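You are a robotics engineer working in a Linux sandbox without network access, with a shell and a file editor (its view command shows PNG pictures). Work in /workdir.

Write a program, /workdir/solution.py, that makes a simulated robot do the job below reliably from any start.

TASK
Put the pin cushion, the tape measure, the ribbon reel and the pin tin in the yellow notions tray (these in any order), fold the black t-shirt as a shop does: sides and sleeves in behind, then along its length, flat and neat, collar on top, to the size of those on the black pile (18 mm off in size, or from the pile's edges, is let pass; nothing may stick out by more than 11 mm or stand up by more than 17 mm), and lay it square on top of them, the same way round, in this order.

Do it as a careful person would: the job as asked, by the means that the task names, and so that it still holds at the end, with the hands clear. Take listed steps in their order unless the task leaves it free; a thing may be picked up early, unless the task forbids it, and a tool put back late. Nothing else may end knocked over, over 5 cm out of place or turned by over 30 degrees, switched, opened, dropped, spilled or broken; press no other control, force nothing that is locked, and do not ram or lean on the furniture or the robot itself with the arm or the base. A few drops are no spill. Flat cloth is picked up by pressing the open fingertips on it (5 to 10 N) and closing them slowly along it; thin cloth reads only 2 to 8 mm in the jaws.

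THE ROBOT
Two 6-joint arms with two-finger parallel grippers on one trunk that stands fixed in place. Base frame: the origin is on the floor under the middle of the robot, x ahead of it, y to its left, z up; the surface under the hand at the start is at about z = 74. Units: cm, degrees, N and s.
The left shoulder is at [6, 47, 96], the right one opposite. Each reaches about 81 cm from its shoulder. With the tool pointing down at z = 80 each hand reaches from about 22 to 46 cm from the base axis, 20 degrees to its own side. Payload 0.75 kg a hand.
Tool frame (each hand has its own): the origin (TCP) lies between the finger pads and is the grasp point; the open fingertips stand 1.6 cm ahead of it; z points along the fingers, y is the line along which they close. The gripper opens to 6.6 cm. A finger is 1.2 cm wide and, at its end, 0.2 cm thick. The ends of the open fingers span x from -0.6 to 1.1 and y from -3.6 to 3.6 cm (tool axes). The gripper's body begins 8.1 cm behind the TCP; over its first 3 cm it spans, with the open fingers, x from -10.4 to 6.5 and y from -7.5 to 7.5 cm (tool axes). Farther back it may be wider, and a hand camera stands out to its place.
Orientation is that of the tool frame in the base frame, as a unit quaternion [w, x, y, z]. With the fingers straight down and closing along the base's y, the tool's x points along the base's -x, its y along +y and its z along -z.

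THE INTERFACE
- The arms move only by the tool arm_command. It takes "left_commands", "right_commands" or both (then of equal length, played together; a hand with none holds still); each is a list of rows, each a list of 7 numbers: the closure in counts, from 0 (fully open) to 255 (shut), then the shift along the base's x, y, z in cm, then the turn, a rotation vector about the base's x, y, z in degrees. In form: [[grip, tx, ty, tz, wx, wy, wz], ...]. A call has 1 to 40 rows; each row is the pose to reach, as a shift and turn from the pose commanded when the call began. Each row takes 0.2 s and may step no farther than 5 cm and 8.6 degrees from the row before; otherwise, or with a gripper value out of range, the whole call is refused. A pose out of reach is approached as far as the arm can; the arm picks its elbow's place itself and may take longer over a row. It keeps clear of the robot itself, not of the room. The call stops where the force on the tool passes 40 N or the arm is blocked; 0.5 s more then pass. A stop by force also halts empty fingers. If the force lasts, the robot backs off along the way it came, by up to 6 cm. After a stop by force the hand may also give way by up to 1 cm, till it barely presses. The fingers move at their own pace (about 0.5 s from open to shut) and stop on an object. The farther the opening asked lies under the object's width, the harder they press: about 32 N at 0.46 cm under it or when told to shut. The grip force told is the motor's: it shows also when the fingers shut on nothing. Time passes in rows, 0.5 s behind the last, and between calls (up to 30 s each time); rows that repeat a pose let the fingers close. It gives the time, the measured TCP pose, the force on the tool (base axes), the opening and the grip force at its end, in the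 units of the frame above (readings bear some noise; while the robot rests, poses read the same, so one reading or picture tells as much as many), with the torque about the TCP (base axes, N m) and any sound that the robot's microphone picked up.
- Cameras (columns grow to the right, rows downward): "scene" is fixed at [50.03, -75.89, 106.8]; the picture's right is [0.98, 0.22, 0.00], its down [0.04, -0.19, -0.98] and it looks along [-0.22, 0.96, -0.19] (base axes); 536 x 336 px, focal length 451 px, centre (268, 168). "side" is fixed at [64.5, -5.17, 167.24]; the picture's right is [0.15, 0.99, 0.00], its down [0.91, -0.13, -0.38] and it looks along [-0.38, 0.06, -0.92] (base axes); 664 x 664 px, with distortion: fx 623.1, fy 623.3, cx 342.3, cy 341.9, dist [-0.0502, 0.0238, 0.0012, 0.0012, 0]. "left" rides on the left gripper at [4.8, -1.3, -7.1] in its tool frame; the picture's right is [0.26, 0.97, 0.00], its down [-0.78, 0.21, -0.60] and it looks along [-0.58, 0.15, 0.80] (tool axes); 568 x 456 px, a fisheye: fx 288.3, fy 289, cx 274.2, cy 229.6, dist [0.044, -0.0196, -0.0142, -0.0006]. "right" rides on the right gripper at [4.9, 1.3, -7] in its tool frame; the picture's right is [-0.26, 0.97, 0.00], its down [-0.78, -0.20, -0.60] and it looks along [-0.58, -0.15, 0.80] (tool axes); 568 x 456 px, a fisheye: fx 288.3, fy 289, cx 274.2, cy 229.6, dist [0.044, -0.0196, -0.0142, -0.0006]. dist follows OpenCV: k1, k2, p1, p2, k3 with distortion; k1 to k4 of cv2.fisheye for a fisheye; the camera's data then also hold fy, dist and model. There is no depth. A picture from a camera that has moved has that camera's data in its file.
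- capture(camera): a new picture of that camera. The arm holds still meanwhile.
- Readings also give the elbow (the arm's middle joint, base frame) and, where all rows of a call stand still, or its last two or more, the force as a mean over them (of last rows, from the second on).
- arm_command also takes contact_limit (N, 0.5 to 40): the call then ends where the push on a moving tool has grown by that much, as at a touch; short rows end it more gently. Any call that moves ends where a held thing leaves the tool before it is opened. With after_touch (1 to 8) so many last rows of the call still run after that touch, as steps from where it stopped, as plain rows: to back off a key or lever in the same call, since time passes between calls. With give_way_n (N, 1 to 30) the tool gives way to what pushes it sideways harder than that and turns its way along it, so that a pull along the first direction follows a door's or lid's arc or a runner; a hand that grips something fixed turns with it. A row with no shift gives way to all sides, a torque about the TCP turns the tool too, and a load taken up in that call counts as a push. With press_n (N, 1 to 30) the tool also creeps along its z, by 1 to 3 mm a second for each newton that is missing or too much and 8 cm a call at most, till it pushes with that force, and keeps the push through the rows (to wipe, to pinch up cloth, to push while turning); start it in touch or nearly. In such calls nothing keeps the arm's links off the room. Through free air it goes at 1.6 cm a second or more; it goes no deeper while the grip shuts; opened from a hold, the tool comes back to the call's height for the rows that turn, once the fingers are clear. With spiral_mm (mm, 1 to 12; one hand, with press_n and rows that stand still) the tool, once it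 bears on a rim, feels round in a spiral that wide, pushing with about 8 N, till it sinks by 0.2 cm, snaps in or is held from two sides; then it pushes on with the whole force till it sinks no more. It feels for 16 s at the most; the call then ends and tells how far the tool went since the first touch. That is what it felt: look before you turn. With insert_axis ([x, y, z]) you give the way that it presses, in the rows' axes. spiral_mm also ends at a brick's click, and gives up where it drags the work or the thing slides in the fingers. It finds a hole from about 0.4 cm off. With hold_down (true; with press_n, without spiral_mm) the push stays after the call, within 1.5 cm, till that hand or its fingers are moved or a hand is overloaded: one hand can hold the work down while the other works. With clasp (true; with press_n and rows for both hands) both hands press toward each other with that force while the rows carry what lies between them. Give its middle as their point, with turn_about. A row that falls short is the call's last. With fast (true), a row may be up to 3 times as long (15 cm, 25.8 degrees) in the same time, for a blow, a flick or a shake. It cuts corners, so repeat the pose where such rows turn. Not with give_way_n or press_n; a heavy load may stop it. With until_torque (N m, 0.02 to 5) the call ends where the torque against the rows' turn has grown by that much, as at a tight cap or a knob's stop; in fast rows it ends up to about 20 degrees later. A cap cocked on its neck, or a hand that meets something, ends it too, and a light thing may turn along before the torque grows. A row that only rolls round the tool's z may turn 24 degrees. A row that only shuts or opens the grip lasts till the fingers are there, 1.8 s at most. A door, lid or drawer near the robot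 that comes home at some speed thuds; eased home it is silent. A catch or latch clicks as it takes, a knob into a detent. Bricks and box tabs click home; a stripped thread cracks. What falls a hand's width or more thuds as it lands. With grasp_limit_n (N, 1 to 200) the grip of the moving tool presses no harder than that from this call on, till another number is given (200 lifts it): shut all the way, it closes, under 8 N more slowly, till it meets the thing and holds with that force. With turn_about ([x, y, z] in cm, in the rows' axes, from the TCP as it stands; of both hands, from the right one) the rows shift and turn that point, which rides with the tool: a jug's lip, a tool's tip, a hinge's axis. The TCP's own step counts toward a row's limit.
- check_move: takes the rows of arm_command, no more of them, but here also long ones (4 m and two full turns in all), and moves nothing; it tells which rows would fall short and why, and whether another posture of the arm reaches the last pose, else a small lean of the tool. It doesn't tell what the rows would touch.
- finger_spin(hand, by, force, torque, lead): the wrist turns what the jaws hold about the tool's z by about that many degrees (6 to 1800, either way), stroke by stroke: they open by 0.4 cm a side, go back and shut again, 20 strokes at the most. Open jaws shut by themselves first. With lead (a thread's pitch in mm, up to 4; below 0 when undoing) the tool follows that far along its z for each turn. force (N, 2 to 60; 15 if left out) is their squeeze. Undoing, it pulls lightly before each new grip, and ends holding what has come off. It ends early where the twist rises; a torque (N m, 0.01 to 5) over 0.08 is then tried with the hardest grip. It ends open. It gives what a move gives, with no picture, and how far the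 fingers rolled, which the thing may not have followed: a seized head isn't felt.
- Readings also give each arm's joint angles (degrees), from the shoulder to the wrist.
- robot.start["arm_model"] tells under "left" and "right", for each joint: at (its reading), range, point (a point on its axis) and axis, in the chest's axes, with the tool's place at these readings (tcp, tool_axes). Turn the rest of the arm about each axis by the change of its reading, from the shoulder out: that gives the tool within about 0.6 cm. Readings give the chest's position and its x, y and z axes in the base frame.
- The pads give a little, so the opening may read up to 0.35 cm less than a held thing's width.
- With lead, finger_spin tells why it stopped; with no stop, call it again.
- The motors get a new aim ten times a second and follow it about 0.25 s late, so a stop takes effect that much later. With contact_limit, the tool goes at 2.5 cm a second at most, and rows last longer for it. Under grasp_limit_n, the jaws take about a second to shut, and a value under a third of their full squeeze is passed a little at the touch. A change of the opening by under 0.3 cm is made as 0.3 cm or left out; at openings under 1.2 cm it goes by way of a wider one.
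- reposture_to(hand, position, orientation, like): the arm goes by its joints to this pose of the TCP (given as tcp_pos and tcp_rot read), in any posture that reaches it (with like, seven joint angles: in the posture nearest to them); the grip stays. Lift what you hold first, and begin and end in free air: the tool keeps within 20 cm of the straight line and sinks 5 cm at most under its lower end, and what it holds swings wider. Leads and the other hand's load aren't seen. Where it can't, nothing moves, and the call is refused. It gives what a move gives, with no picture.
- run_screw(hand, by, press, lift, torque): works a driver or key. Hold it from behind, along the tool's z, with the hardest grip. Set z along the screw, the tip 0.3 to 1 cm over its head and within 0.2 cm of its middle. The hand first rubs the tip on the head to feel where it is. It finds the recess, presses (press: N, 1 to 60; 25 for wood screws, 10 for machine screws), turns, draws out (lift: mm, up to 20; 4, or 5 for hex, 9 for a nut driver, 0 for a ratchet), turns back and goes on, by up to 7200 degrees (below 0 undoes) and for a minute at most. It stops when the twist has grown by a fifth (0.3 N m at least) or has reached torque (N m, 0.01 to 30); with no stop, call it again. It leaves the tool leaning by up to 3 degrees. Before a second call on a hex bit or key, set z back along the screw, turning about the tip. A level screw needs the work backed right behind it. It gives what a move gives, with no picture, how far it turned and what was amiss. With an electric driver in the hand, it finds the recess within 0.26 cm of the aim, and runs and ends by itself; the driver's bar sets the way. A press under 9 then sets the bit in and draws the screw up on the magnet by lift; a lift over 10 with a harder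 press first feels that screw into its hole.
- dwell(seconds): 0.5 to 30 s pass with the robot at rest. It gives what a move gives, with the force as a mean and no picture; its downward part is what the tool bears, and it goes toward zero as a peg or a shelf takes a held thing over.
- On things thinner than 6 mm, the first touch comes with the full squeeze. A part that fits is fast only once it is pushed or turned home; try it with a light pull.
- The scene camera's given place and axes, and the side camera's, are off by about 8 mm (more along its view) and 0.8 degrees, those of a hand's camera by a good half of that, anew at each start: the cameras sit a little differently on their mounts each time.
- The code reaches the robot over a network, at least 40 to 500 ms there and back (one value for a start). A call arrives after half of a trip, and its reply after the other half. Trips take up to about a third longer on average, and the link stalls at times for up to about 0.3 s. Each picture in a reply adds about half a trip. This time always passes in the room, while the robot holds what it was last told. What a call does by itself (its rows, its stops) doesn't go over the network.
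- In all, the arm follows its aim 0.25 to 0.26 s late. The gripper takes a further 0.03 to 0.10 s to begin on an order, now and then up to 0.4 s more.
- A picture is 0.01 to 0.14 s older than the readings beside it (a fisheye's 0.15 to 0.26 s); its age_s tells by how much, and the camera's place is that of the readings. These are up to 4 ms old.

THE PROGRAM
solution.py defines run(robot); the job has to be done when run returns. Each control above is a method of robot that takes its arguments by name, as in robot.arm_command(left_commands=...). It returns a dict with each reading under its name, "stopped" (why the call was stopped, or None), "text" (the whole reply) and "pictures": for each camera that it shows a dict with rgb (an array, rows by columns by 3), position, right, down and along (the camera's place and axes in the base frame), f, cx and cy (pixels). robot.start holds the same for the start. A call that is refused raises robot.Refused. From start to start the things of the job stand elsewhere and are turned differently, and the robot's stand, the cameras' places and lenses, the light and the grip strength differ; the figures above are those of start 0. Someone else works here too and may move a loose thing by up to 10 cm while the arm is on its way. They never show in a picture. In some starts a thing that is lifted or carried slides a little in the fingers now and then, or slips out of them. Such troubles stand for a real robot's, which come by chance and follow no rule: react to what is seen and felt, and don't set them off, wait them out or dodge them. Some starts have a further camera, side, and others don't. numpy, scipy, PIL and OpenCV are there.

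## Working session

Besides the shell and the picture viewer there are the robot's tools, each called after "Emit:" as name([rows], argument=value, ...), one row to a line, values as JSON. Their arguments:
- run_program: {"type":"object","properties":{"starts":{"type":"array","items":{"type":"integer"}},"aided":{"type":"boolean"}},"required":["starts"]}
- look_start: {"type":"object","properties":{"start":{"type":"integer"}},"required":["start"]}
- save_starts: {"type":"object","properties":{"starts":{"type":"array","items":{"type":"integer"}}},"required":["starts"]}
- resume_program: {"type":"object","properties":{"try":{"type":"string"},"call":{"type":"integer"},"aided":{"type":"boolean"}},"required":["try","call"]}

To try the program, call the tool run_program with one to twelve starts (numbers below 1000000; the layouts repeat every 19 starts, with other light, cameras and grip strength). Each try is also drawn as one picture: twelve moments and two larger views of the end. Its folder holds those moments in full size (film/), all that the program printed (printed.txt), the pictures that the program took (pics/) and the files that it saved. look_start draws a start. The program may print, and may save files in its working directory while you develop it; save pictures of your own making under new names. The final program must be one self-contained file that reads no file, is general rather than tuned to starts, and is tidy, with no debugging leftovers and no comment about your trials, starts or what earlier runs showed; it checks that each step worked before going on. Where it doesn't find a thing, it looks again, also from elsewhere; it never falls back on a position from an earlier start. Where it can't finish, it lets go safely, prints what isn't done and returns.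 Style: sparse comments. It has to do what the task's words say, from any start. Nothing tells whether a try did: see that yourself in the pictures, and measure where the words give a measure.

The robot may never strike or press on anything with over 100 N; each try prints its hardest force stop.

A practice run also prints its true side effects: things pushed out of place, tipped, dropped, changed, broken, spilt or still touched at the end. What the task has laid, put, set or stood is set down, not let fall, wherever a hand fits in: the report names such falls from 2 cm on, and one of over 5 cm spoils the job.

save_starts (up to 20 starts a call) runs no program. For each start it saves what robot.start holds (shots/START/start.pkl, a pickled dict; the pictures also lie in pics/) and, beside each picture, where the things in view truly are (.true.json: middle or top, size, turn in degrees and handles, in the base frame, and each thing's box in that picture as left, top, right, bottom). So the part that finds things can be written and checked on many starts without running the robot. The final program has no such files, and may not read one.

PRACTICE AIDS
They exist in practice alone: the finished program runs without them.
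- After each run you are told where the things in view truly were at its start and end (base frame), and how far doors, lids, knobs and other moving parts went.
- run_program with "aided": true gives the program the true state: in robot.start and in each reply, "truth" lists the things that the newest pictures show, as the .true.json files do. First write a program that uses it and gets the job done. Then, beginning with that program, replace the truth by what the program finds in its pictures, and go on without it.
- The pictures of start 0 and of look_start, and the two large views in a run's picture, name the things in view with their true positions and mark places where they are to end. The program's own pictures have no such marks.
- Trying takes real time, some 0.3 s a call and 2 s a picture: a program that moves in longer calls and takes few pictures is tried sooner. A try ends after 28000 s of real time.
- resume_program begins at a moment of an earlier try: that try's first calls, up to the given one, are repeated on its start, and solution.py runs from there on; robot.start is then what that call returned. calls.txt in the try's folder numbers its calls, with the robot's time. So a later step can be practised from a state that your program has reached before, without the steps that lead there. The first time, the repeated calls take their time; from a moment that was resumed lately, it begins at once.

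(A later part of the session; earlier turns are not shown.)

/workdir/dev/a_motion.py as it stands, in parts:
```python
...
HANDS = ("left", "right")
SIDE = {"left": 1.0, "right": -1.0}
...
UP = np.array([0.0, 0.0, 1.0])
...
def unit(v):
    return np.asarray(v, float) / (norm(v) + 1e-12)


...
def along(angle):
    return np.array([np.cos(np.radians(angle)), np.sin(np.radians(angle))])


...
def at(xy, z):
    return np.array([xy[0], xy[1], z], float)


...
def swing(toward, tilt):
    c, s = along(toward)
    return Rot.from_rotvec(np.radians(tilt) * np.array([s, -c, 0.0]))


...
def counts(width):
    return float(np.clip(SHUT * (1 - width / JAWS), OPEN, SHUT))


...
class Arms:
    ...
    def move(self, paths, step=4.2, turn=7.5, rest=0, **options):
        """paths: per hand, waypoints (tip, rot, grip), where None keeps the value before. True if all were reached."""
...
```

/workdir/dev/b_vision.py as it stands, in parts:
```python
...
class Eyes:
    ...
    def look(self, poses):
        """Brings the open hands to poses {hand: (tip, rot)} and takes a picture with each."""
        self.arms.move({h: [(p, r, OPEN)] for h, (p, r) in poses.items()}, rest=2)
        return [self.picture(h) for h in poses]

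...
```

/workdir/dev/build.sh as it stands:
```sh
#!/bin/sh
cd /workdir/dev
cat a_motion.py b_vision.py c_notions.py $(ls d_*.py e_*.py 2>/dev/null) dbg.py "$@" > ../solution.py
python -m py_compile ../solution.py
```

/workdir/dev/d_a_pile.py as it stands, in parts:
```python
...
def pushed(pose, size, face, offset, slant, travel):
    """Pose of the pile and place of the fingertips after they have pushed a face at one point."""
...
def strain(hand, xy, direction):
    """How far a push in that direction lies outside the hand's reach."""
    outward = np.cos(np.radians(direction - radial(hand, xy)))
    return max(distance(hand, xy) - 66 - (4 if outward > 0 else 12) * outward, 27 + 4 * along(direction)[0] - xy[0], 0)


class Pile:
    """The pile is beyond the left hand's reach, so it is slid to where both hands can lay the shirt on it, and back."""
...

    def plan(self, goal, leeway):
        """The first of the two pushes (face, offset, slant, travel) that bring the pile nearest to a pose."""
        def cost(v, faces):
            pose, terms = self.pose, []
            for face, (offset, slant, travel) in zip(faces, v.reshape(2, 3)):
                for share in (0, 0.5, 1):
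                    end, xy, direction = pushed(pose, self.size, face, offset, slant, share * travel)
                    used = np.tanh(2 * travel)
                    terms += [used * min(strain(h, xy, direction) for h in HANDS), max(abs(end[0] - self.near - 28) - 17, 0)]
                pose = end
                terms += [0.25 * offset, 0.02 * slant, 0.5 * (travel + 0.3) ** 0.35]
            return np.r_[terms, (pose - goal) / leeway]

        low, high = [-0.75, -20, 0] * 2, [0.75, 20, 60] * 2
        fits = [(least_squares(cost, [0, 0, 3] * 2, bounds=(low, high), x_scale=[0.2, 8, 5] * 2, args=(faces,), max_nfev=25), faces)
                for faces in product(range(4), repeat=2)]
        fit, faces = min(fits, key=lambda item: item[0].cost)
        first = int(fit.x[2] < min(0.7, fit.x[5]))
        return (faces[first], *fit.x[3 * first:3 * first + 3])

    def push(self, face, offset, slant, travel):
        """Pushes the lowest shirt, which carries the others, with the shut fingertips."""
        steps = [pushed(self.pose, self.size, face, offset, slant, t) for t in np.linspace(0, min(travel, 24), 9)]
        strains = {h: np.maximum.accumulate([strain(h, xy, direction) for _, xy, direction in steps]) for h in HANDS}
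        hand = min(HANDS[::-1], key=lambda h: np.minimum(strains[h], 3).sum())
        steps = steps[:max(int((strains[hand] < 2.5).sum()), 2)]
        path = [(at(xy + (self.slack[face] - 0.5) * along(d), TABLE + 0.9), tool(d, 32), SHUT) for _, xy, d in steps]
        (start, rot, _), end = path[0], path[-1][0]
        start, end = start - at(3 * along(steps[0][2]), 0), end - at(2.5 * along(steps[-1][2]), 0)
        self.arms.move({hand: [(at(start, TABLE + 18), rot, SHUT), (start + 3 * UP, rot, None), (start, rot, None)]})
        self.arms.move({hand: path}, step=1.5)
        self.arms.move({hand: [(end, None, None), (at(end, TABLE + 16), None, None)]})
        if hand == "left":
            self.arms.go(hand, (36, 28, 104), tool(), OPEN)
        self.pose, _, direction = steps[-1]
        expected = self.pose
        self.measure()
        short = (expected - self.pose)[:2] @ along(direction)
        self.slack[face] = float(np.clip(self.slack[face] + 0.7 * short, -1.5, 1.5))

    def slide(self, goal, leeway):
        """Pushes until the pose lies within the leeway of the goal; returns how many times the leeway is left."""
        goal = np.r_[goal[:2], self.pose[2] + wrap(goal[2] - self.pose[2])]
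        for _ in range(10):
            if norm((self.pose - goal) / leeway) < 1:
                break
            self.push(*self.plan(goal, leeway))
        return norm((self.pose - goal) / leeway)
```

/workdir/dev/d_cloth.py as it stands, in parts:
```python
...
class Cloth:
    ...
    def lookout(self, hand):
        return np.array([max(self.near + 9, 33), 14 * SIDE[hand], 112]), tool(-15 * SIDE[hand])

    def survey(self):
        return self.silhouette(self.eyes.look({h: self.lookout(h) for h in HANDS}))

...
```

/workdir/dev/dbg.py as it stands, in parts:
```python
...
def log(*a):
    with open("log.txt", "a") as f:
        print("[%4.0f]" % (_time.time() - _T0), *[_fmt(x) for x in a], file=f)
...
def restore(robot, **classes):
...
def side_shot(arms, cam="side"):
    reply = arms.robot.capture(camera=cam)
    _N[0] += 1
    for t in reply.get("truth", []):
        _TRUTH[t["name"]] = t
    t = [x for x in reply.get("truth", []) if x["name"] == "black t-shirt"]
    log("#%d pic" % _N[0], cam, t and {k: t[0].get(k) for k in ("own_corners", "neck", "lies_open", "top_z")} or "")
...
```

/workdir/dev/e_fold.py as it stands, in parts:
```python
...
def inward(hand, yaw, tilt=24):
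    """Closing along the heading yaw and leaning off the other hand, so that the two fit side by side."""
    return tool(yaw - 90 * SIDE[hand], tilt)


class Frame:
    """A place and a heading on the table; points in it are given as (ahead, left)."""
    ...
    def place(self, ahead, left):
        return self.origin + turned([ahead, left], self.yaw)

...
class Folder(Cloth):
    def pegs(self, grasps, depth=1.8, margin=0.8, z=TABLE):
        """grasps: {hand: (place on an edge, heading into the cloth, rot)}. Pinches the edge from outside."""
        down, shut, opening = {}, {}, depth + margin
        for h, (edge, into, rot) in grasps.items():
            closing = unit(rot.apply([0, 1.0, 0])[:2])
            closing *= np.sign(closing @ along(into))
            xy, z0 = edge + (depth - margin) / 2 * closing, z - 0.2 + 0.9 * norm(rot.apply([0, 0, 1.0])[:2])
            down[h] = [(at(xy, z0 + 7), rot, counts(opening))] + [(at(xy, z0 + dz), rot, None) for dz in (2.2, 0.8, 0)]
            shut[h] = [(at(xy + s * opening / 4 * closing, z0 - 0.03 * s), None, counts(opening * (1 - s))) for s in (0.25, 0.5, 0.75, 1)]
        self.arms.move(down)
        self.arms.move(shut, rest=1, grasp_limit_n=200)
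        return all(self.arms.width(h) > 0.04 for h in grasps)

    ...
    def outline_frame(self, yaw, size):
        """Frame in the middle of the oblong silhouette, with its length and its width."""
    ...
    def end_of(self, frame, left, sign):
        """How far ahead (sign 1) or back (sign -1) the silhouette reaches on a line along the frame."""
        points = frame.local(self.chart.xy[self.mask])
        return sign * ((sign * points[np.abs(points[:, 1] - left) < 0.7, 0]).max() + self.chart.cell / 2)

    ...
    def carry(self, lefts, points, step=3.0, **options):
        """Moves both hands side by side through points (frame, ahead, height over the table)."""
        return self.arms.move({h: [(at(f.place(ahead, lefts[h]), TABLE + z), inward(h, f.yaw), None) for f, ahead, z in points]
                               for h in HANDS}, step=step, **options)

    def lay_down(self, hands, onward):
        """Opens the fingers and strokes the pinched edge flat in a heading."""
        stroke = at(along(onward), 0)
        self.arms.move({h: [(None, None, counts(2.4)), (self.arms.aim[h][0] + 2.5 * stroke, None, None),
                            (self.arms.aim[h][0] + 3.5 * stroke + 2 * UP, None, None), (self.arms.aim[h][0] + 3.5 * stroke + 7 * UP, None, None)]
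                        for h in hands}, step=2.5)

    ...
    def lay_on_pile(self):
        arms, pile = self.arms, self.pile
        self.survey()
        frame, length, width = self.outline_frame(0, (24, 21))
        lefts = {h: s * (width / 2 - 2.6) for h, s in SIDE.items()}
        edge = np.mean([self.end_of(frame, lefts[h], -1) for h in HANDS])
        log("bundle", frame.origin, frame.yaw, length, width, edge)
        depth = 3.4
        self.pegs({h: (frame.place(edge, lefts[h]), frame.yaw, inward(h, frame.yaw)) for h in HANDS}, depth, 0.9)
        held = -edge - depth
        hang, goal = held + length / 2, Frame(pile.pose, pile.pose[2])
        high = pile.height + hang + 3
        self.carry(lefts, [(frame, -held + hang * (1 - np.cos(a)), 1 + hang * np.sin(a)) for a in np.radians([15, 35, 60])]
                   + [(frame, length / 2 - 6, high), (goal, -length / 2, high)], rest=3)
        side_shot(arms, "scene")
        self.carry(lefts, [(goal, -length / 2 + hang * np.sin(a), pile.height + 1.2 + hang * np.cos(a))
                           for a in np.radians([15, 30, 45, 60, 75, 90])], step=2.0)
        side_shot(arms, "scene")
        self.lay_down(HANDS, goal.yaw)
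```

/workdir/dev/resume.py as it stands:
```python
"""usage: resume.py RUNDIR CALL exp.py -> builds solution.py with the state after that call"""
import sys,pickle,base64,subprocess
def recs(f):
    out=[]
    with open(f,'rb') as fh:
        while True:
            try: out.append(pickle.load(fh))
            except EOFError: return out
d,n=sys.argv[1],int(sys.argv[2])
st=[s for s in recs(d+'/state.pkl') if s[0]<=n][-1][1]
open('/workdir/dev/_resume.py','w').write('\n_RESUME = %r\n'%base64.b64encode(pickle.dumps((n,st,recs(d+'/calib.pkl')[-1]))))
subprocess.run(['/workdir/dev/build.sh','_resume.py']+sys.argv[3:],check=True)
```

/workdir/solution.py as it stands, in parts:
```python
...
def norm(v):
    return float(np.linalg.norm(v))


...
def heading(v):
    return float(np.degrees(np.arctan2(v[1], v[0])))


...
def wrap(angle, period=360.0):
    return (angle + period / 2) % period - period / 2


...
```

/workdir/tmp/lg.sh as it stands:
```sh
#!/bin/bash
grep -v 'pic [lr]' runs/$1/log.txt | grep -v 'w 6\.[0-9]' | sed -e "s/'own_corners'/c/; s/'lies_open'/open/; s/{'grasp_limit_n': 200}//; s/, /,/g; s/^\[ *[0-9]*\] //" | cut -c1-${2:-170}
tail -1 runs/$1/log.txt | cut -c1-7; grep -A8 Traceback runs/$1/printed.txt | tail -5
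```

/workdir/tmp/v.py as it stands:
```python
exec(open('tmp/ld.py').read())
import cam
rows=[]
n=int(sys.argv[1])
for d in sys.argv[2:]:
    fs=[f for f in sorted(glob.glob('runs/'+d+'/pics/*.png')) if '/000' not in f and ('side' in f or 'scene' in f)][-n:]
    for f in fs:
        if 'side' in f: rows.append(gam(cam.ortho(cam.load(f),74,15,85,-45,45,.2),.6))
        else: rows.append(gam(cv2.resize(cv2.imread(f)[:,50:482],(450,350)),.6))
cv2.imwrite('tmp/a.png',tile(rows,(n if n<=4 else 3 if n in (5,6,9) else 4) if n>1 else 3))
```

Emit:
resume_program(try="019_start12", call=149, aided=true)

```text
start 12: the program ran to its end; ended at 412 s after 66 calls; force stops 0; side effects: fold pile was pushed out of place; picture: runs/025_start12/film.png
truly, at the start (base frame, cm): pin cushion middle [39.6, 26.7, 75.6], turned -80.0 degrees; yellow notions tray top [58.1, 24.5, 74.4], turned 63.0 degrees; tape measure middle [30.6, 8.0, 75.0], turned -65.0 degrees; ribbon reel middle [33.3, 19.4, 75.1], turned -96.0 degrees; pin tin middle [41.5, 5.8, 75.0], turned -82.0 degrees; black t-shirt middle [51.2, -27.8, 77.0], its own corners (two of the hem, then the upper outer ends) [[43.7, -25.1, 74.2], [49.9, -30.5, 74.4], [49.3, -36.2, 74.1], [46.5, -18.4, 74.1]], the middle of its top edge [60.9, -31.1, 74.9], 18% lying open; notions tray middle [58.1, 24.5, 75.5], turned -117.0 degrees
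truly, at the end (base frame, cm): pin cushion middle [68.4, 35.8, 76.0], turned -39.0 degrees; yellow notions tray top [64.6, 39.2, 74.4], turned 89.0 degrees; tape measure middle [68.7, 42.5, 75.4], turned -11.0 degrees; ribbon reel middle [61.9, 35.8, 75.5], turned -61.0 degrees; pin tin middle [61.6, 42.7, 75.4], turned -4.0 degrees; black t-shirt middle [35.4, -18.6, 79.5], its own corners (two of the hem, then the upper outer ends) [[45.5, -6.4, 83.0], [52.7, -21.4, 82.4], [24.7, -21.1, 74.1], [39.2, -5.3, 80.4]], the middle of its top edge [30.6, -29.3, 74.1], 39% lying open; folded black t-shirt middle [42.7, -15.4, 79.2], turned -69.0 degrees; folded black t-shirt middle [43.3, -15.7, 77.1], turned -68.0 degrees; folded black t-shirt middle [43.6, -16.0, 75.0], turned -69.0 degrees
```

```bash
cd /workdir; grep -E "strip|collar|bundle|PILE|PUSH|left [0-9]|pic s|NOTOK|TEXT|w 0\.|w 1\." runs/025_start12/log.txt | sed -e "s/'own_corners'/c/; s/, /,/g" | cut -c1-170; python tmp/v.py 9 025_start12; python - <<'E'
import cv2,numpy as np
a=cv2.imread('/workdir/tmp/a.png'); 
for k,h in enumerate(('left','right')):
    w=cv2.imread('/workdir/runs/025_start12/w_%s.png'%h); a[0:60,k*160:k*160+150]=w
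cv2.imwrite('/workdir/tmp/a.png',a)
E
```

```text
[   7] strip [52.84,2.18] 5.0 49.47 20.55 {'left': -23.87,'right': -24.68}
[  32] #154 t=273.9 l 5 to [29.7,8.3,74.1] tilt 23 err [0.5,-0.6,0.6] F [-2,3,14] w 0.5 {'grasp_limit_n': 200}  
[  32] #154 t=273.9 r 5 to [30.3,-7.9,74.1] tilt 23 err [0.4,0.4,0.5] F [-3,-4,15] w 0.15 {'grasp_limit_n': 200}  
[  68] #155 t=279.0 l 22 to [49.7,10.0,88.0] tilt 23 err [0.3,-0.3,-0.1] F [-4,3,0] w 0.24   
[  68] #155 t=279.0 r 22 to [51.1,-6.1,88.0] tilt 23 err [0.3,-0.2,-0.1] F [-5,-3,-1] w 0.15   
[  75] collar end 38.51 37.91 -9.2 11.0 [61.68,3.86]
[ 100] #158 t=282.2 l 9 to [58.8,11.7,76.2] tilt 23 err [-0.1,-0.1,0.1] F [-5,2,1] w 0.24   
[ 100] #158 t=282.2 r 9 to [60.2,-4.4,76.2] tilt 39 err [-0.2,0.3,-0.0] F [1,0,0] w 0.15   
[ 122] #163 pic side {c: [[60.1,-1.4,75.3],[60.0,8.3,75.0],[55.7,3.6,74.9],[50.6,3.6,76.6]],'neck': [61.4,4.0,74.2],'lies_open': 0.28,'top_z': 78.6}
[ 126] bundle [49.97,2.63] 5.48 24.84 20.55
[ 180] bundle [43.72,10.36] 8.19 25.5 21.03
[ 259] bundle [43.19,11.5] 178.37 26.23 20.82
[ 260] #180 pic side {c: [[33.7,15.9,75.0],[32.9,6.5,75.0],[37.4,10.3,74.9],[42.7,9.9,76.2]],'neck': [31.6,10.6,74.2],'lies_open': 0.27,'top_z': 77.8}
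[ 261] #181 pic scene {c: [[33.7,15.9,75.0],[32.9,6.5,75.0],[37.4,10.3,74.9],[42.7,9.9,76.2]],'neck': [31.6,10.6,74.2],'lies_open': 0.27,'top_z': 77.8}
[ 267] PILE [46.76,-63.54,31.02] [22.46,20.1] [0.0,0.0,0.0,0.0] [[46.2,-64.0,32.0],[46.7,-64.5,33.0],[46.9,-63.7,30.0]]
[ 268] PUSH [1,0.37,-20.0,47.68] expect [43.48,-39.78,24.68]
[ 274] #185 t=336.8 r 27 to [50.2,-77.3,74.9] tilt 17 err [0.1,-0.1,-0.1] F [0,0,1] w 0.0   
[ 288] #186 t=342.9 r 27 to [44.2,-51.1,74.9] tilt 31 err [0.3,-1.0,0.5] F [2,-4,6] w 0.0   
[ 291] #187 t=344.6 r 5 to [45.2,-53.4,90.0] tilt 31 err [-0.2,0.0,-0.2] F [0,-1,-2] w 0.0   
[ 297] PILE [42.71,-41.21,12.22] [22.45,20.09] [0.0,0.0,0.0,0.0] [[42.6,-41.5,14.0],[43.3,-41.4,15.0],[43.7,-41.6,13.0]]
[ 298] PUSH [1,0.22,-16.31,25.1] expect [42.96,-17.23,19.18]
[ 303] #190 t=354.4 r 20 to [43.0,-54.3,74.9] tilt 31 err [-0.3,0.2,-0.2] F [-3,1,4] w 0.0   
[ 317] #191 t=360.3 r 26 to [43.9,-27.3,74.9] tilt 32 err [1.3,-1.6,0.7] F [-1,-8,15] w 0.0   
[ 320] #192 t=362.0 r 5 to [44.7,-29.7,90.0] tilt 32 err [-0.2,0.2,0.0] F [0,-1,-1] w 0.0   
[ 326] PILE [43.43,-18.2,16.91] [22.44,20.08] [0.0,0.68,0.0,0.0] [[43.6,-18.3,18.0],[44.2,-18.4,19.0],[44.6,-18.8,18.0]]
[ 327] PUSH [1,-0.16,-3.2,1.97] expect [42.91,-16.29,19.81]
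[ 332] #195 t=370.4 r 17 to [48.7,-29.3,74.9] tilt 31 err [-0.5,0.0,-0.2] F [-5,-2,4] w 0.0   
[ 340] #196 t=373.3 r 11 to [47.7,-24.2,74.9] tilt 31 err [0.4,-0.9,0.1] F [-4,-4,7] w 0.0   
[ 343] #197 t=375.2 r 6 to [48.5,-26.6,90.0] tilt 31 err [-0.4,0.1,0.0] F [0,1,-1] w 0.0   
[ 349] PILE [42.49,-15.29,19.62] [22.43,20.07] [0.0,1.44,0.0,0.0] [[42.7,-15.4,21.0],[43.3,-15.7,22.0],[43.6,-16.0,21.0]]
[ 349] left 0.41
[ 351] #200 pic side {c: [[33.7,15.9,75.0],[32.9,6.5,75.0],[37.4,10.3,74.9],[42.7,9.9,76.2]],'neck': [31.6,10.6,74.2],'lies_open': 0.27,'top_z': 77.8}
[ 357] bundle [43.19,11.48] -1.82 26.19 20.85 -11.65
[ 396] #205 t=387.9 l 5 to [34.1,19.6,74.1] tilt 23 err [0.3,-0.4,0.7] F [-4,4,19] w 0.36 {'grasp_limit_n': 200}  
[ 396] #205 t=387.9 r 5 to [33.6,4.0,74.1] tilt 23 err [-0.3,0.7,0.7] F [-3,-4,8] w 0.38 {'grasp_limit_n': 200}  
[ 457] #206 t=395.0 l 32 to [27.5,-12.3,104.6] tilt 29 err [0.0,0.3,-0.2] F [-2,6,-3] w 0.31   
[ 457] #206 t=395.0 r 32 to [32.8,-27.1,104.6] tilt 24 err [-0.1,0.0,0.0] F [3,2,1] w 0.34   
[ 459] #207 pic scene {c: [[25.8,-15.5,101.6],[29.9,-27.5,104.1],[24.7,-21.1,74.1],[38.6,-5.5,80.2]],'neck': [30.6,-29.3,74.1],'lies_open': 0.23,'top_z': 105.3}
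[ 490] #208 t=399.7 l 19 to [47.6,-5.2,81.4] tilt 23 err [-0.1,-0.1,0.2] F [0,0,1] w 0.32   
[ 490] #208 t=399.7 r 19 to [52.9,-19.9,81.4] tilt 24 err [-0.2,-0.1,0.0] F [-5,-3,4] w 0.34   
[ 492] #209 pic scene {c: [[45.6,-6.4,82.8],[51.4,-21.1,81.9],[24.7,-21.1,74.1],[39.2,-5.3,80.4]],'neck': [30.6,-29.3,74.1],'lies_open': 0.37,'top_z': 85.2}
[ 560] #214 pic side {c: [[45.5,-6.4,83.0],[52.7,-21.4,82.4],[24.7,-21.1,74.1],[39.2,-5.3,80.4]],'neck': [30.6,-29.3,74.1],'lies_open': 0.39,'top_z': 85.2}
[ 560] #215 pic scene {c: [[45.5,-6.4,83.0],[52.7,-21.4,82.4],[24.7,-21.1,74.1],[39.2,-5.3,80.4]],'neck': [30.6,-29.3,74.1],'lies_open': 0.39,'top_z': 85.2}
```

View /workdir/tmp/a.png

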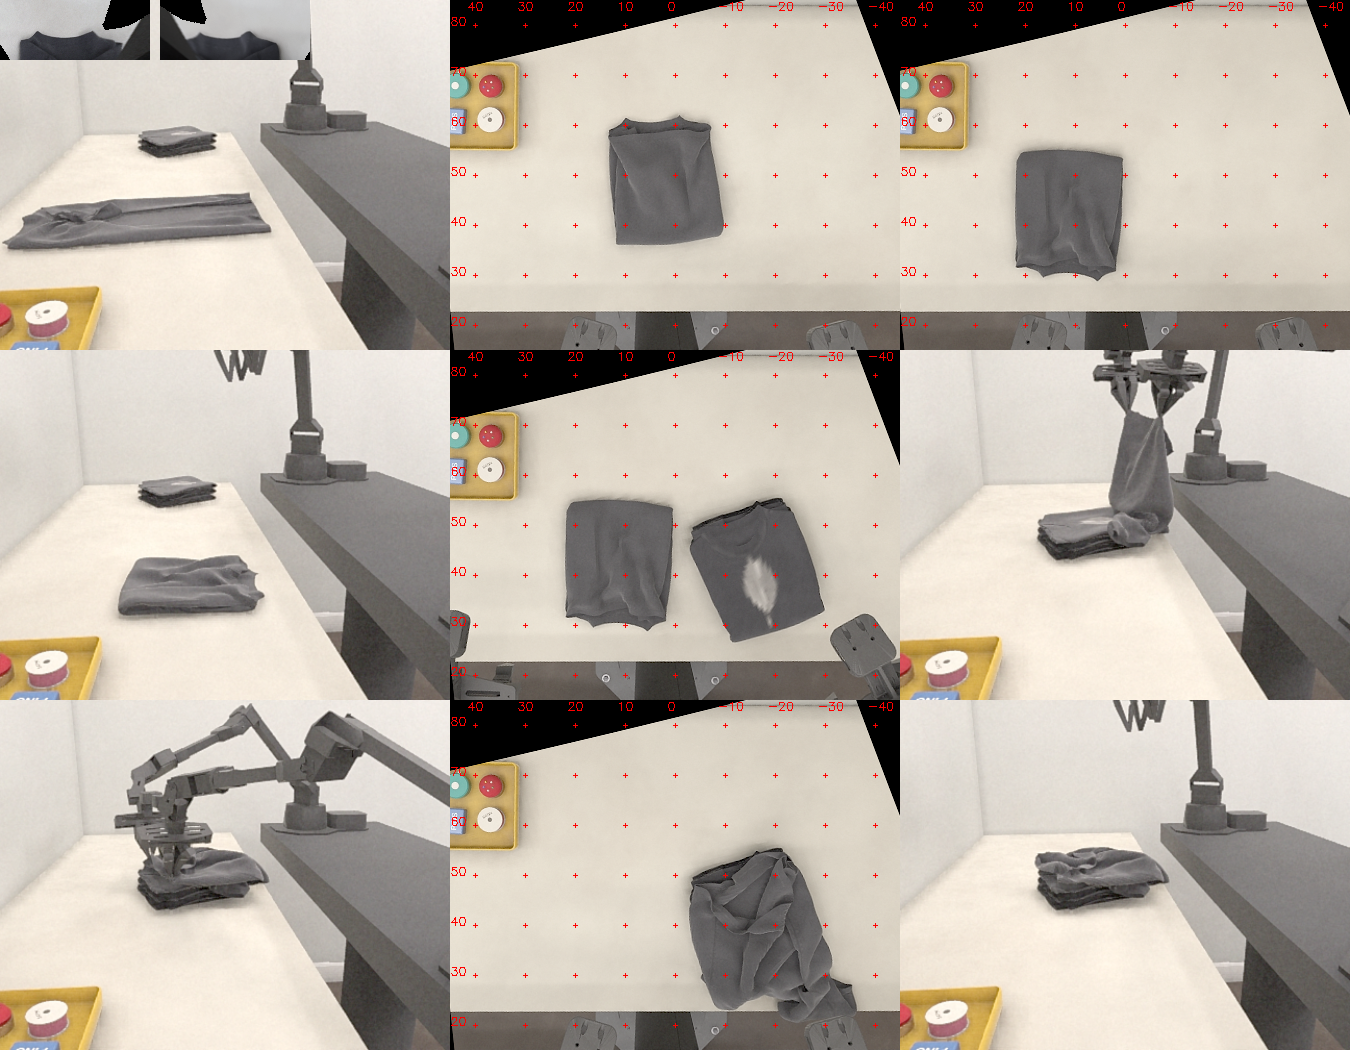

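```bash
cd /workdir
python - <<'E'
s=open('/workdir/dev/e_fold.py').read()
a=s.index("            closing = unit(rot.apply"); b=s.index("        self.arms.move(down)")
s=s[:a]+'''            closing = rot.apply([0, 1.0, 0])
            closing *= np.sign(closing[:2] @ along(into))
            onward = at(unit(closing[:2]), 0)
            outer = at(edge, z - 0.2 + 0.9 * abs(rot.apply([1.0, 0, 0])[2])) - margin * onward
            down[h] = [(outer + opening / 2 * closing + dz * UP, rot, counts(opening)) for dz in (7, 2.2, 0.8, 0)]
            shut[h] = [(outer + 0.75 * s * opening * onward + (1 - s) * opening / 2 * closing - 0.03 * s * UP, None, counts(opening * (1 - s)))
                       for s in (0.25, 0.5, 0.75, 1)]
'''+s[b:]
s=s.replace("self.pegs({h: (frame.place(edge, lefts[h]), frame.yaw, inward(h, frame.yaw)) for h in HANDS}, depth, 0.9)",
"self.pegs({h: (frame.place(edge, lefts[h]), frame.yaw, swing(frame.yaw, 24) * inward(h, frame.yaw)) for h in HANDS}, depth, 0.9)")
open('/workdir/dev/e_fold.py','w').write(s)
E
cat > dev/exp18.py <<'E'


def run(robot):
    S = restore(robot, cloth=Folder)
    c, arms, eyes = S["cloth"], S["arms"], S["eyes"]
    c.lay_on_pile()
    eyes.look({h: c.lookout(h) for h in HANDS})
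    side_shot(arms)
    side_shot(arms, "scene")
E
python dev/resume.py runs/025_start12 200 exp18.py
```

```text
(no output)
```

Emit:
resume_program(try="025_start12", call=200, aided=true)

```text
start 12: the program ran to its end; ended at 406 s after 15 calls; force stops 0; side effects: fold pile was pushed out of place; picture: runs/026_start12/film.png
truly, at the start (base frame, cm): pin cushion middle [39.6, 26.7, 75.6], turned -80.0 degrees; yellow notions tray top [58.1, 24.5, 74.4], turned 63.0 degrees; tape measure middle [30.6, 8.0, 75.0], turned -65.0 degrees; ribbon reel middle [33.3, 19.4, 75.1], turned -96.0 degrees; pin tin middle [41.5, 5.8, 75.0], turned -82.0 degrees; black t-shirt middle [51.2, -27.8, 77.0], its own corners (two of the hem, then the upper outer ends) [[43.7, -25.1, 74.2], [49.9, -30.5, 74.4], [49.3, -36.2, 74.1], [46.5, -18.4, 74.1]], the middle of its top edge [60.9, -31.1, 74.9], 18% lying open; notions tray middle [58.1, 24.5, 75.5], turned -117.0 degrees
truly, at the end (base frame, cm): pin cushion middle [68.4, 35.8, 76.0], turned -39.0 degrees; yellow notions tray top [64.6, 39.2, 74.4], turned 89.0 degrees; tape measure middle [68.7, 42.5, 75.4], turned -11.0 degrees; ribbon reel middle [61.9, 35.8, 75.5], turned -61.0 degrees; pin tin middle [61.6, 42.7, 75.4], turned -4.0 degrees; black t-shirt middle [40.1, -22.8, 82.7], its own corners (two of the hem, then the upper outer ends) [[36.1, -33.1, 76.8], [52.3, -23.0, 82.5], [44.1, -26.6, 85.9], [39.6, -22.9, 86.2]], the middle of its top edge [45.4, -26.4, 80.4], 18% lying open; folded black t-shirt middle [43.7, -18.3, 79.2], turned -57.0 degrees; folded black t-shirt middle [43.4, -15.6, 77.1], turned -68.0 degrees; folded black t-shirt middle [43.7, -15.9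, 75.0], turned -69.0 degrees
```

```bash
cd /workdir; cat runs/026_start12/log.txt | grep -v "pic [lr]" | sed -e "s/'own_corners'/c/; s/, /,/g" | cut -c1-190; python tmp/v.py 4 026_start12
```

```text
[ 364] #201 t=381.5 l 7 to [33.0,14.0,112.0] tilt 0 err [-0.1,0.0,-0.1] F [-4,3,-3] w 6.59   
[ 364] #201 t=381.5 r 7 to [33.0,-14.0,112.0] tilt 0 err [-0.2,-0.1,-0.0] F [-1,0,-1] w 6.59   
[ 368] bundle [43.18,11.5] -1.6 26.21 20.82 -11.64
[ 376] #204 t=386.1 l 16 to [32.8,19.6,75.0] tilt 14 err [-0.1,0.2,-0.2] F [-2,1,2] w 4.3   
[ 376] #204 t=386.1 r 16 to [32.4,4.0,75.0] tilt 31 err [-0.1,0.1,0.3] F [-4,-8,10] w 4.28   
[ 392] #205 t=387.8 l 5 to [34.1,19.6,74.1] tilt 14 err [0.1,-0.3,0.4] F [-3,2,14] w 0.34 {'grasp_limit_n': 200}  
[ 392] #205 t=387.8 r 5 to [33.6,4.0,74.1] tilt 31 err [-0.1,0.8,0.9] F [-2,-2,10] w 0.32 {'grasp_limit_n': 200}  
[ 406] #206 t=389.4 l 33 to [27.9,-13.4,104.6] tilt 32 err [7.8,32.9,-24.3] F [-1,0,-2] w 0.0  stopped in row 4 (left hand): the held thing left the tool; the commanded pose is now the measu
[ 406] #206 t=389.4 r 33 to [33.2,-28.1,104.6] tilt 23 err [2.1,31.9,-24.8] F [-1,-3,-1] w 0.28  stopped in row 4 (left hand): the held thing left the tool; the commanded pose is now the mea
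[ 406] TEXT ['stops so far: 2,the hardest at 40 N','stopped in row 4 (left hand): the held thing left the tool; the commanded pose is now the measured one']
[ 408] #207 pic scene {c: [[33.9,15.9,74.8],[34.3,5.9,79.2],[37.5,10.2,74.9],[42.8,9.7,76.1]],'neck': [32.1,10.8,75.9],'lies_open': 0.27,'top_z': 80.3}
[ 503] #208 t=397.3 l 35 to [48.0,-6.2,81.4] tilt 25 err [-0.1,-0.2,0.0] F [-4,5,0] w 0.0   
[ 503] #208 t=397.3 r 35 to [53.3,-20.8,81.4] tilt 23 err [-0.1,0.2,0.4] F [-1,1,5] w 0.27   
[ 506] #209 pic scene {c: [[36.3,-33.1,78.0],[52.1,-22.2,81.7],[45.0,-25.5,85.7],[40.2,-22.4,86.3]],'neck': [45.6,-26.5,80.4],'lies_open': 0.17,'top_z': 88.1}
[ 533] #210 t=400.8 l 7 to [51.3,-5.0,88.4] tilt 31 err [0.3,0.1,-0.3] F [4,-4,-1] w 2.39   
[ 533] #210 t=400.8 r 7 to [56.6,-19.7,88.4] tilt 24 err [-0.1,0.0,-0.4] F [1,1,0] w 2.37   
[ 537] #211 t=404.5 l 15 to [33.0,14.0,112.0] tilt 0 err [-0.4,-0.0,0.2] F [1,-1,-1] w 6.59   
[ 537] #211 t=404.5 r 15 to [33.0,-14.0,112.0] tilt 0 err [0.3,-0.1,-0.2] F [-2,-3,-3] w 6.57   
[ 542] #214 pic side {c: [[36.1,-33.1,76.8],[52.3,-23.0,82.5],[44.1,-26.6,85.9],[39.6,-22.9,86.2]],'neck': [45.4,-26.4,80.4],'lies_open': 0.18,'top_z': 88.2}
[ 542] #215 pic scene {c: [[36.1,-33.1,76.8],[52.3,-23.0,82.5],[44.1,-26.6,85.9],[39.6,-22.9,86.2]],'neck': [45.4,-26.4,80.4],'lies_open': 0.18,'top_z': 88.2}
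```

View /workdir/tmp/a.png

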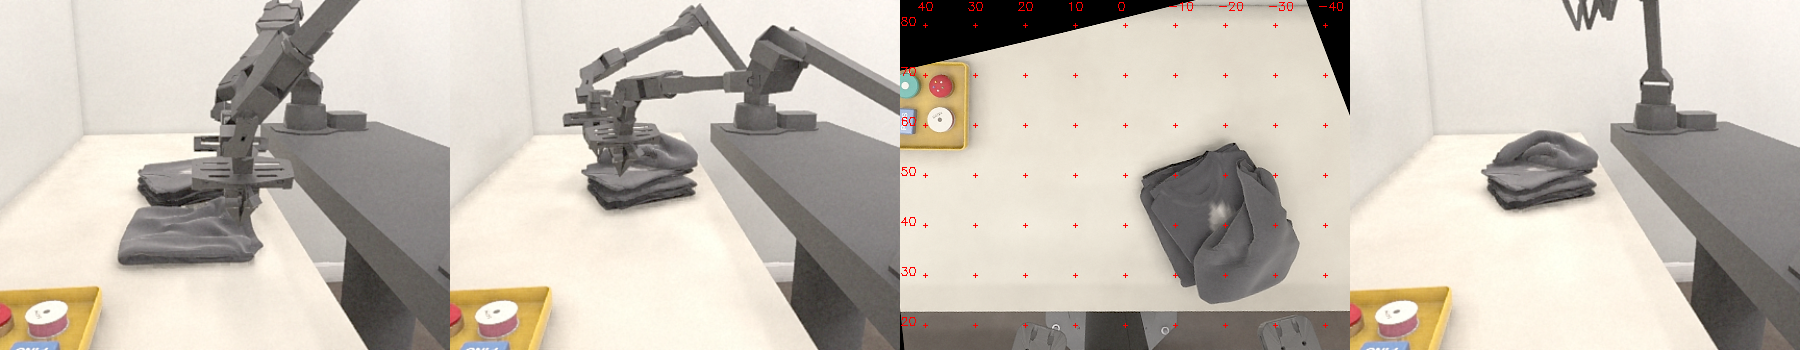

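```bash
cd /workdir; cat > dev/exp19.py <<'E'


def run(robot):
    S = restore(robot, cloth=Folder)
    c, arms, eyes = S["cloth"], S["arms"], S["eyes"]
    c.survey()
    frame, length, width = c.outline_frame(0, (24, 21))
    lefts = {h: s * (width / 2 - 2.6) for h, s in SIDE.items()}
    edge = {h: c.end_of(frame, lefts[h], -1) for h in HANDS}
    log("bundle", frame.origin, frame.yaw, length, width, edge)
    depth = 2.6
    c.pegs({h: (frame.place(edge[h], lefts[h]), frame.yaw, swing(frame.yaw, 25) * inward(h, frame.yaw)) for h in HANDS}, depth, 0.9)
    side_shot(arms, "scene")
    hang = length - 1.5
    goal = Frame((46, 0), 0)
    high = hang + 4
    ok = c.carry(lefts, [(frame, length / 2 - hang * np.cos(a), 1 + hang * np.sin(a)) for a in np.radians([15, 35, 55])])
    side_shot(arms, "scene")
    ok = ok and c.carry(lefts, [(frame, length / 2 - 8, high), (goal, -length / 2, high)], rest=3)
    side_shot(arms, "scene")
    if ok:
        c.carry(lefts, [(goal, -length / 2 + hang * np.sin(a), 1.2 + hang * np.cos(a)) for a in np.radians([15, 30, 45])], step=2.0)
        side_shot(arms, "scene")
        c.carry(lefts, [(goal, -length / 2 + hang * np.sin(a), 1.2 + hang * np.cos(a)) for a in np.radians([60, 75, 90])], step=2.0)
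    c.lay_down(HANDS, goal.yaw)
    c.survey()
    log("after", [getattr(v, "__dict__", v) for v in c.outline_frame(0, (24, 21))])
    side_shot(arms)
    side_shot(arms, "scene")
E
python dev/resume.py runs/025_start12 163 exp19.py
```

```text
(no output)
```

Emit:
resume_program(try="025_start12", call=163, aided=true)

```text
start 12: the program ran to its end; ended at 317 s after 19 calls; force stops 0; side effects: none; picture: runs/027_start12/film.png
truly, at the start (base frame, cm): pin cushion middle [39.6, 26.7, 75.6], turned -80.0 degrees; yellow notions tray top [58.1, 24.5, 74.4], turned 63.0 degrees; tape measure middle [30.6, 8.0, 75.0], turned -65.0 degrees; ribbon reel middle [33.3, 19.4, 75.1], turned -96.0 degrees; pin tin middle [41.5, 5.8, 75.0], turned -82.0 degrees; black t-shirt middle [51.2, -27.8, 77.0], its own corners (two of the hem, then the upper outer ends) [[43.7, -25.1, 74.2], [49.9, -30.5, 74.4], [49.3, -36.2, 74.1], [46.5, -18.4, 74.1]], the middle of its top edge [60.9, -31.1, 74.9], 18% lying open; notions tray middle [58.1, 24.5, 75.5], turned -117.0 degrees
truly, at the end (base frame, cm): pin cushion middle [68.4, 35.8, 76.0], turned -39.0 degrees; yellow notions tray top [64.6, 39.2, 74.4], turned 89.0 degrees; tape measure middle [68.7, 42.5, 75.4], turned -11.0 degrees; ribbon reel middle [61.9, 35.8, 75.5], turned -61.0 degrees; pin tin middle [61.6, 42.7, 75.4], turned -4.0 degrees; black t-shirt middle [54.7, -1.0, 75.8], its own corners (two of the hem, then the upper outer ends) [[48.1, -9.1, 74.4], [46.7, 7.1, 74.2], [46.6, 0.7, 74.9], [53.4, 0.1, 74.6]], the middle of its top edge [41.1, -0.7, 74.2], 26% lying open
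```

```bash
cd /workdir; cat runs/027_start12/log.txt | grep -v "pic [lr]" | sed -e "s/'own_corners'/c/; s/, /,/g" | cut -c1-170; python tmp/v.py 6 027_start12
```

```text
[ 113] #164 t=290.2 l 3 to [33.0,14.0,112.0] tilt 0 err [0.1,0.2,0.0] F [-1,1,-2] w 6.59   
[ 113] #164 t=290.2 r 3 to [33.0,-14.0,112.0] tilt 0 err [-0.3,0.0,-0.1] F [-2,-1,-1] w 6.58   
[ 116] bundle [50.06,2.66] 5.58 25.02 20.56 {'left': -11.72,'right': -11.93}
[ 125] #167 t=294.8 l 17 to [38.3,9.2,74.9] tilt 23 err [-0.0,0.1,0.0] F [-7,10,11] w 3.42   
[ 125] #167 t=294.8 r 17 to [39.6,-6.1,74.9] tilt 25 err [-0.0,-0.1,0.1] F [-5,-7,8] w 3.5   
[ 139] #168 t=296.5 l 5 to [39.4,9.3,74.1] tilt 22 err [0.0,-0.7,0.8] F [-4,4,12] w 0.66 {'grasp_limit_n': 200}  
[ 139] #168 t=296.5 r 5 to [40.6,-6.0,74.1] tilt 25 err [0.1,0.8,0.9] F [-4,-3,11] w 0.67 {'grasp_limit_n': 200}  
[ 142] #169 pic scene {c: [[59.8,-1.9,75.1],[59.6,8.3,74.9],[55.6,3.5,75.0],[50.6,3.4,76.5]],'neck': [61.2,3.7,74.2],'lies_open': 0.26,'top_z': 78.4}
[ 167] #170 t=299.3 l 9 to [48.3,10.2,94.3] tilt 23 err [-0.1,0.1,-0.1] F [-3,3,-1] w 0.6   
[ 167] #170 t=299.3 r 9 to [49.8,-5.1,94.3] tilt 23 err [-0.3,0.1,-0.2] F [-6,-3,-2] w 0.62   
[ 170] #171 pic scene {c: [[53.8,-2.0,74.6],[53.5,7.7,74.7],[50.5,3.2,76.6],[51.4,3.7,81.9]],'neck': [55.0,3.5,74.2],'lies_open': 0.1,'top_z': 96.0}
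[ 197] #172 t=303.2 l 15 to [33.5,7.7,101.5] tilt 24 err [-0.1,0.1,-0.0] F [3,-3,0] w 0.6   
[ 197] #172 t=303.2 r 15 to [33.5,-7.7,101.5] tilt 24 err [-0.3,0.1,-0.1] F [3,3,0] w 0.6   
[ 198] #173 pic scene {c: [[34.4,-7.5,80.4],[33.9,7.4,80.3],[32.0,2.1,83.2],[34.3,0.7,88.6]],'neck': [30.6,0.3,77.6],'lies_open': 0.09,'top_z': 103.2}
[ 218] #174 t=306.5 l 12 to [50.1,7.7,91.8] tilt 24 err [-0.0,0.0,-0.0] F [-4,4,-1] w 0.62   
[ 218] #174 t=306.5 r 12 to [50.1,-7.7,91.8] tilt 24 err [-0.3,0.0,-0.1] F [-4,-3,0] w 0.6   
[ 220] #175 pic scene {c: [[45.6,-8.6,74.2],[44.4,7.8,74.3],[44.9,1.8,74.4],[50.4,0.3,77.7]],'neck': [38.4,-0.1,74.2],'lies_open': 0.17,'top_z': 93.5}
[ 244] #176 t=310.1 l 12 to [57.0,7.7,75.2] tilt 26 err [0.2,-0.3,0.6] F [2,-1,8] w 0.6   
[ 244] #176 t=310.1 r 12 to [57.0,-7.7,75.2] tilt 26 err [0.0,0.7,1.0] F [-1,1,7] w 0.62   
[ 266] #177 t=312.7 l 6 to [60.5,7.7,82.2] tilt 33 err [0.2,0.1,-0.3] F [2,-1,-2] w 2.39   
[ 266] #177 t=312.7 r 6 to [60.5,-7.7,82.2] tilt 33 err [-0.1,-0.0,-0.6] F [0,0,-2] w 2.41   
[ 271] #178 t=316.2 l 14 to [33.0,14.0,112.0] tilt 0 err [-0.0,0.2,0.0] F [-2,1,-2] w 6.57   
[ 271] #178 t=316.2 r 14 to [33.0,-14.0,112.0] tilt 0 err [-0.2,-0.0,0.2] F [-2,-2,-3] w 6.59   
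[ 274] after [{'origin': [53.19,-0.68],'yaw': 1.55},27.65,20.22]
[ 275] #181 pic side {c: [[48.1,-9.1,74.4],[46.7,7.1,74.2],[46.6,0.7,74.9],[53.4,0.1,74.6]],'neck': [41.1,-0.7,74.2],'lies_open': 0.26,'top_z': 79.4}
[ 276] #182 pic scene {c: [[48.1,-9.1,74.4],[46.7,7.1,74.2],[46.6,0.7,74.9],[53.4,0.1,74.6]],'neck': [41.1,-0.7,74.2],'lies_open': 0.26,'top_z': 79.4}
```

View /workdir/tmp/a.png

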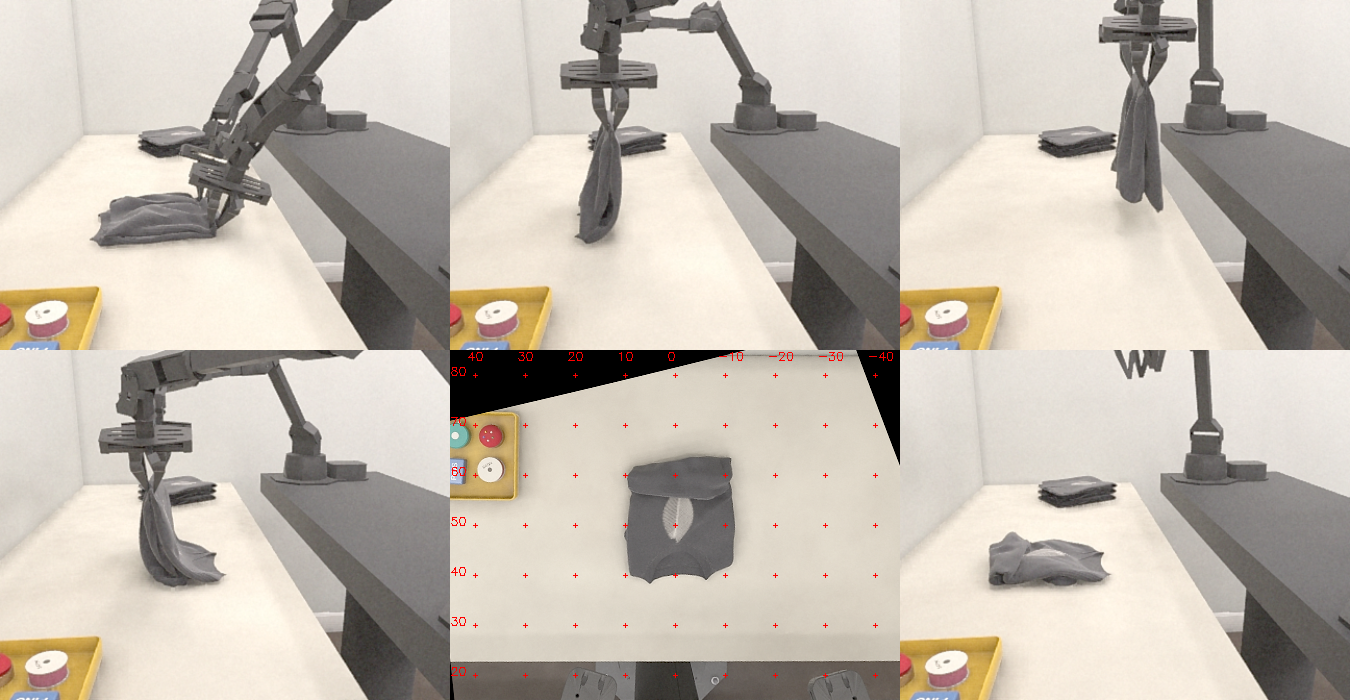

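```bash
cd /workdir
python - <<'E'
s=open('/workdir/dev/d_a_pile.py').read()
a=s.index("    def plan("); b=s.index("    def push(")
s=s[:a]+'''    def plan(self, goal, leeway):
        """The first of up to four pushes (face, offset, slant, travel) that bring the pile to a pose."""
        def cost(v, faces, turns):
            pose, terms = self.pose, []
            for face, (offset, slant, travel) in zip(faces, v.reshape(-1, 3)):
                for share in (0, 0.5, 1):
                    end, xy, direction = pushed(pose, self.size, face, offset, slant, share * travel)
                    terms += [np.tanh(2 * travel) * min(strain(h, xy, direction) for h in HANDS),
                              max(abs(end[0] - self.near - 28) - 15, end[1] - self.leftmost, 0)]
                pose = end
                terms += [0.25 * offset, 0.025 * slant, 0.5 * (travel + 0.3) ** 0.35]
            return np.r_[terms, (pose - goal - [0, 0, turns]) / leeway]

        rest = self.pose[2] - goal[2]
        options = [(faces, rest - wrap(rest)) for faces in product(range(4), repeat=2)]
        if abs(wrap(rest)) > 50:
            first = int(round((heading(goal[:2] - self.pose[:2]) - self.pose[2]) / 90))
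            for way in (1, -1):
                turns = rest + way * (-way * rest % 360)
                options += [([(first + shift - way * k) % 4 for k in ks], turns)
                            for shift in (0, -way) for ks in ((0, 1, 1), (0, 1, 2), (0, 1, 1, 2), (0, 1, 2, 2), (0, 1, 2, 3))]
        fits = []
        for faces, turns in options:
            n = len(faces)
            fit = least_squares(cost, [0, 0, 5] * n, bounds=([-0.75, -18, 0] * n, [0.75, 18, 50] * n), x_scale=[0.2, 8, 5] * n,
                                args=(faces, turns), max_nfev=25)
            fits.append((fit.cost, [(face, *push) for face, push in zip(faces, fit.x.reshape(-1, 3))]))
        pushes = min(fits)[1]
        return next(push for push in pushes if push[3] >= 0.25 * max(p[3] for p in pushes) or push[3] > 2)

'''+s[b:]
s=s.replace('''        goal = np.r_[goal[:2], self.pose[2] + wrap(goal[2] - self.pose[2])]
        for _ in range(10):
            if norm((self.pose - goal) / leeway) < 1:
                break
            self.push(*self.plan(goal, leeway))
        return norm((self.pose - goal) / leeway)
''','''        self.leftmost = max(goal[1], self.pose[1]) + 1
        for _ in range(14):
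            if norm(wrap(self.pose - goal) / leeway) < 1:
                break
            self.push(*self.plan(goal, leeway))
        return norm(wrap(self.pose - goal) / leeway)
''')
s=s.replace("np.linspace(0, min(travel, 24), 9)]","np.linspace(0, min(travel, 26 - 13 * abs(offset)), 9)]")
open('/workdir/dev/d_a_pile.py','w').write(s)
E
cat > tmp/t.py <<'E'
exec(open('solution.py').read())
import time
rng=np.random.default_rng(0)
for home in [(46,-64,32),(55,-42,-30),(62,-55,-33),(62,-60,33),(43,-50,-10),(45,-69,-30),(58,-55,-8)]:
  for near in (29,):
    p=Pile(None,None,near,home); out=[]
    for goal,lee in (((near+14,-19,210),(2.5,2,9)),(home,(1.2,1.2,4.5))):
        goal=np.array(goal,float);lee=np.array(lee); p.leftmost=max(goal[1],p.pose[1])+1; T=0
        for k in range(14):
            if norm(wrap(p.pose-goal)/lee)<1: break
            t=time.time(); f,o,s,d=p.plan(goal,lee); T=max(T,time.time()-t)
            d=min(d,26-13*abs(o))
            st=max(min(strain(h,*pushed(p.pose,p.size,f,o,s,x)[1:]) for h in HANDS) for x in (0,d/2,d))
            p.pose=pushed(p.pose,p.size,f,o,s,d)[0]+rng.normal(size=3)*[.6,.6,5]*min(1,d/12+.2)
            out.append('%d(%.1f,%d,%.0f%s)'%(f,o,s,d,'!%.0f'%st if st>1 else ''))
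        out.append(str(p.pose.round(0))+'|')
    print(home,*out,'%.1fs'%T)
E
dev/build.sh; python tmp/t.py
```

```text
(46, -64, 32) 0(-0.5,2,19) 0(-0.4,-5,21) 3(-0.7,4,11) 1(-0.6,-11,2) 3(-0.2,13,3) [ 43. -19. 208.]| 1(0.2,4,23) 2(0.7,-1,16) 2(0.7,-4,13) [ 47. -64.  34.]| 4.4s
(55, -42, -30) 2(0.7,0,16) 3(0.6,-10,11) [  42.  -19. -149.]| 1(-0.6,-3,8) 0(-0.7,5,16) 0(-0.7,4,4) [ 55. -42. -28.]| 4.5s
(62, -55, -33) 3(-0.4,-17,9) 1(0.2,17,18) 2(0.7,12,13) 3(0.3,-4,18!2) [  44.  -20. -144.]| 1(-0.5,-6,8) 0(-0.4,3,21) 0(-0.4,3,15) [ 62. -56. -36.]| 4.7s
(62, -60, 33) 1(0.7,17,13!5) 3(-0.7,-17,9!1) 1(0.0,9,22) 2(0.6,17,18!2) 1(0.6,15,5) 3(0.4,-9,6) 2(0.3,3,2) [  43.  -19. -149.]| 1(-0.4,-6,9) 0(-0.7,8,17) 0(-0.4,-6,17) 3(-0.5,-8,7) [ 62. -59.  31.]| 4.9s
(43, -50, -10) 1(0.1,5,17) 2(0.7,15,16!1) 2(0.5,5,2) [  43.  -20. -146.]| 1(-0.6,-10,5) 0(-0.4,-6,21) 3(-0.7,1,6) 0(0.2,-11,4) 2(-0.7,-7,1) [ 43. -50.  -8.]| 4.3s
(45, -69, -30) 1(0.3,8,8) 2(0.4,-4,21) 2(0.2,10,21) 3(0.7,-3,3) [  42.  -19. -151.]| 1(0.2,-10,23) 1(-0.5,-2,2) 0(-0.6,-2,19) 0(-0.3,-8,8) 0(-0.4,-2,1) 3(-0.5,2,2) [ 45. -69. -34.]| 4.4s
(58, -55, -8) 1(0.7,17,6) 2(0.7,11,13!1) 3(0.1,-1,23) [  43.  -19. -157.]| 1(-0.1,-6,20) 0(-0.7,-6,16) 0(-0.7,2,10) 3(0.7,4,1) [ 58. -56.  -5.]| 4.4s
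```

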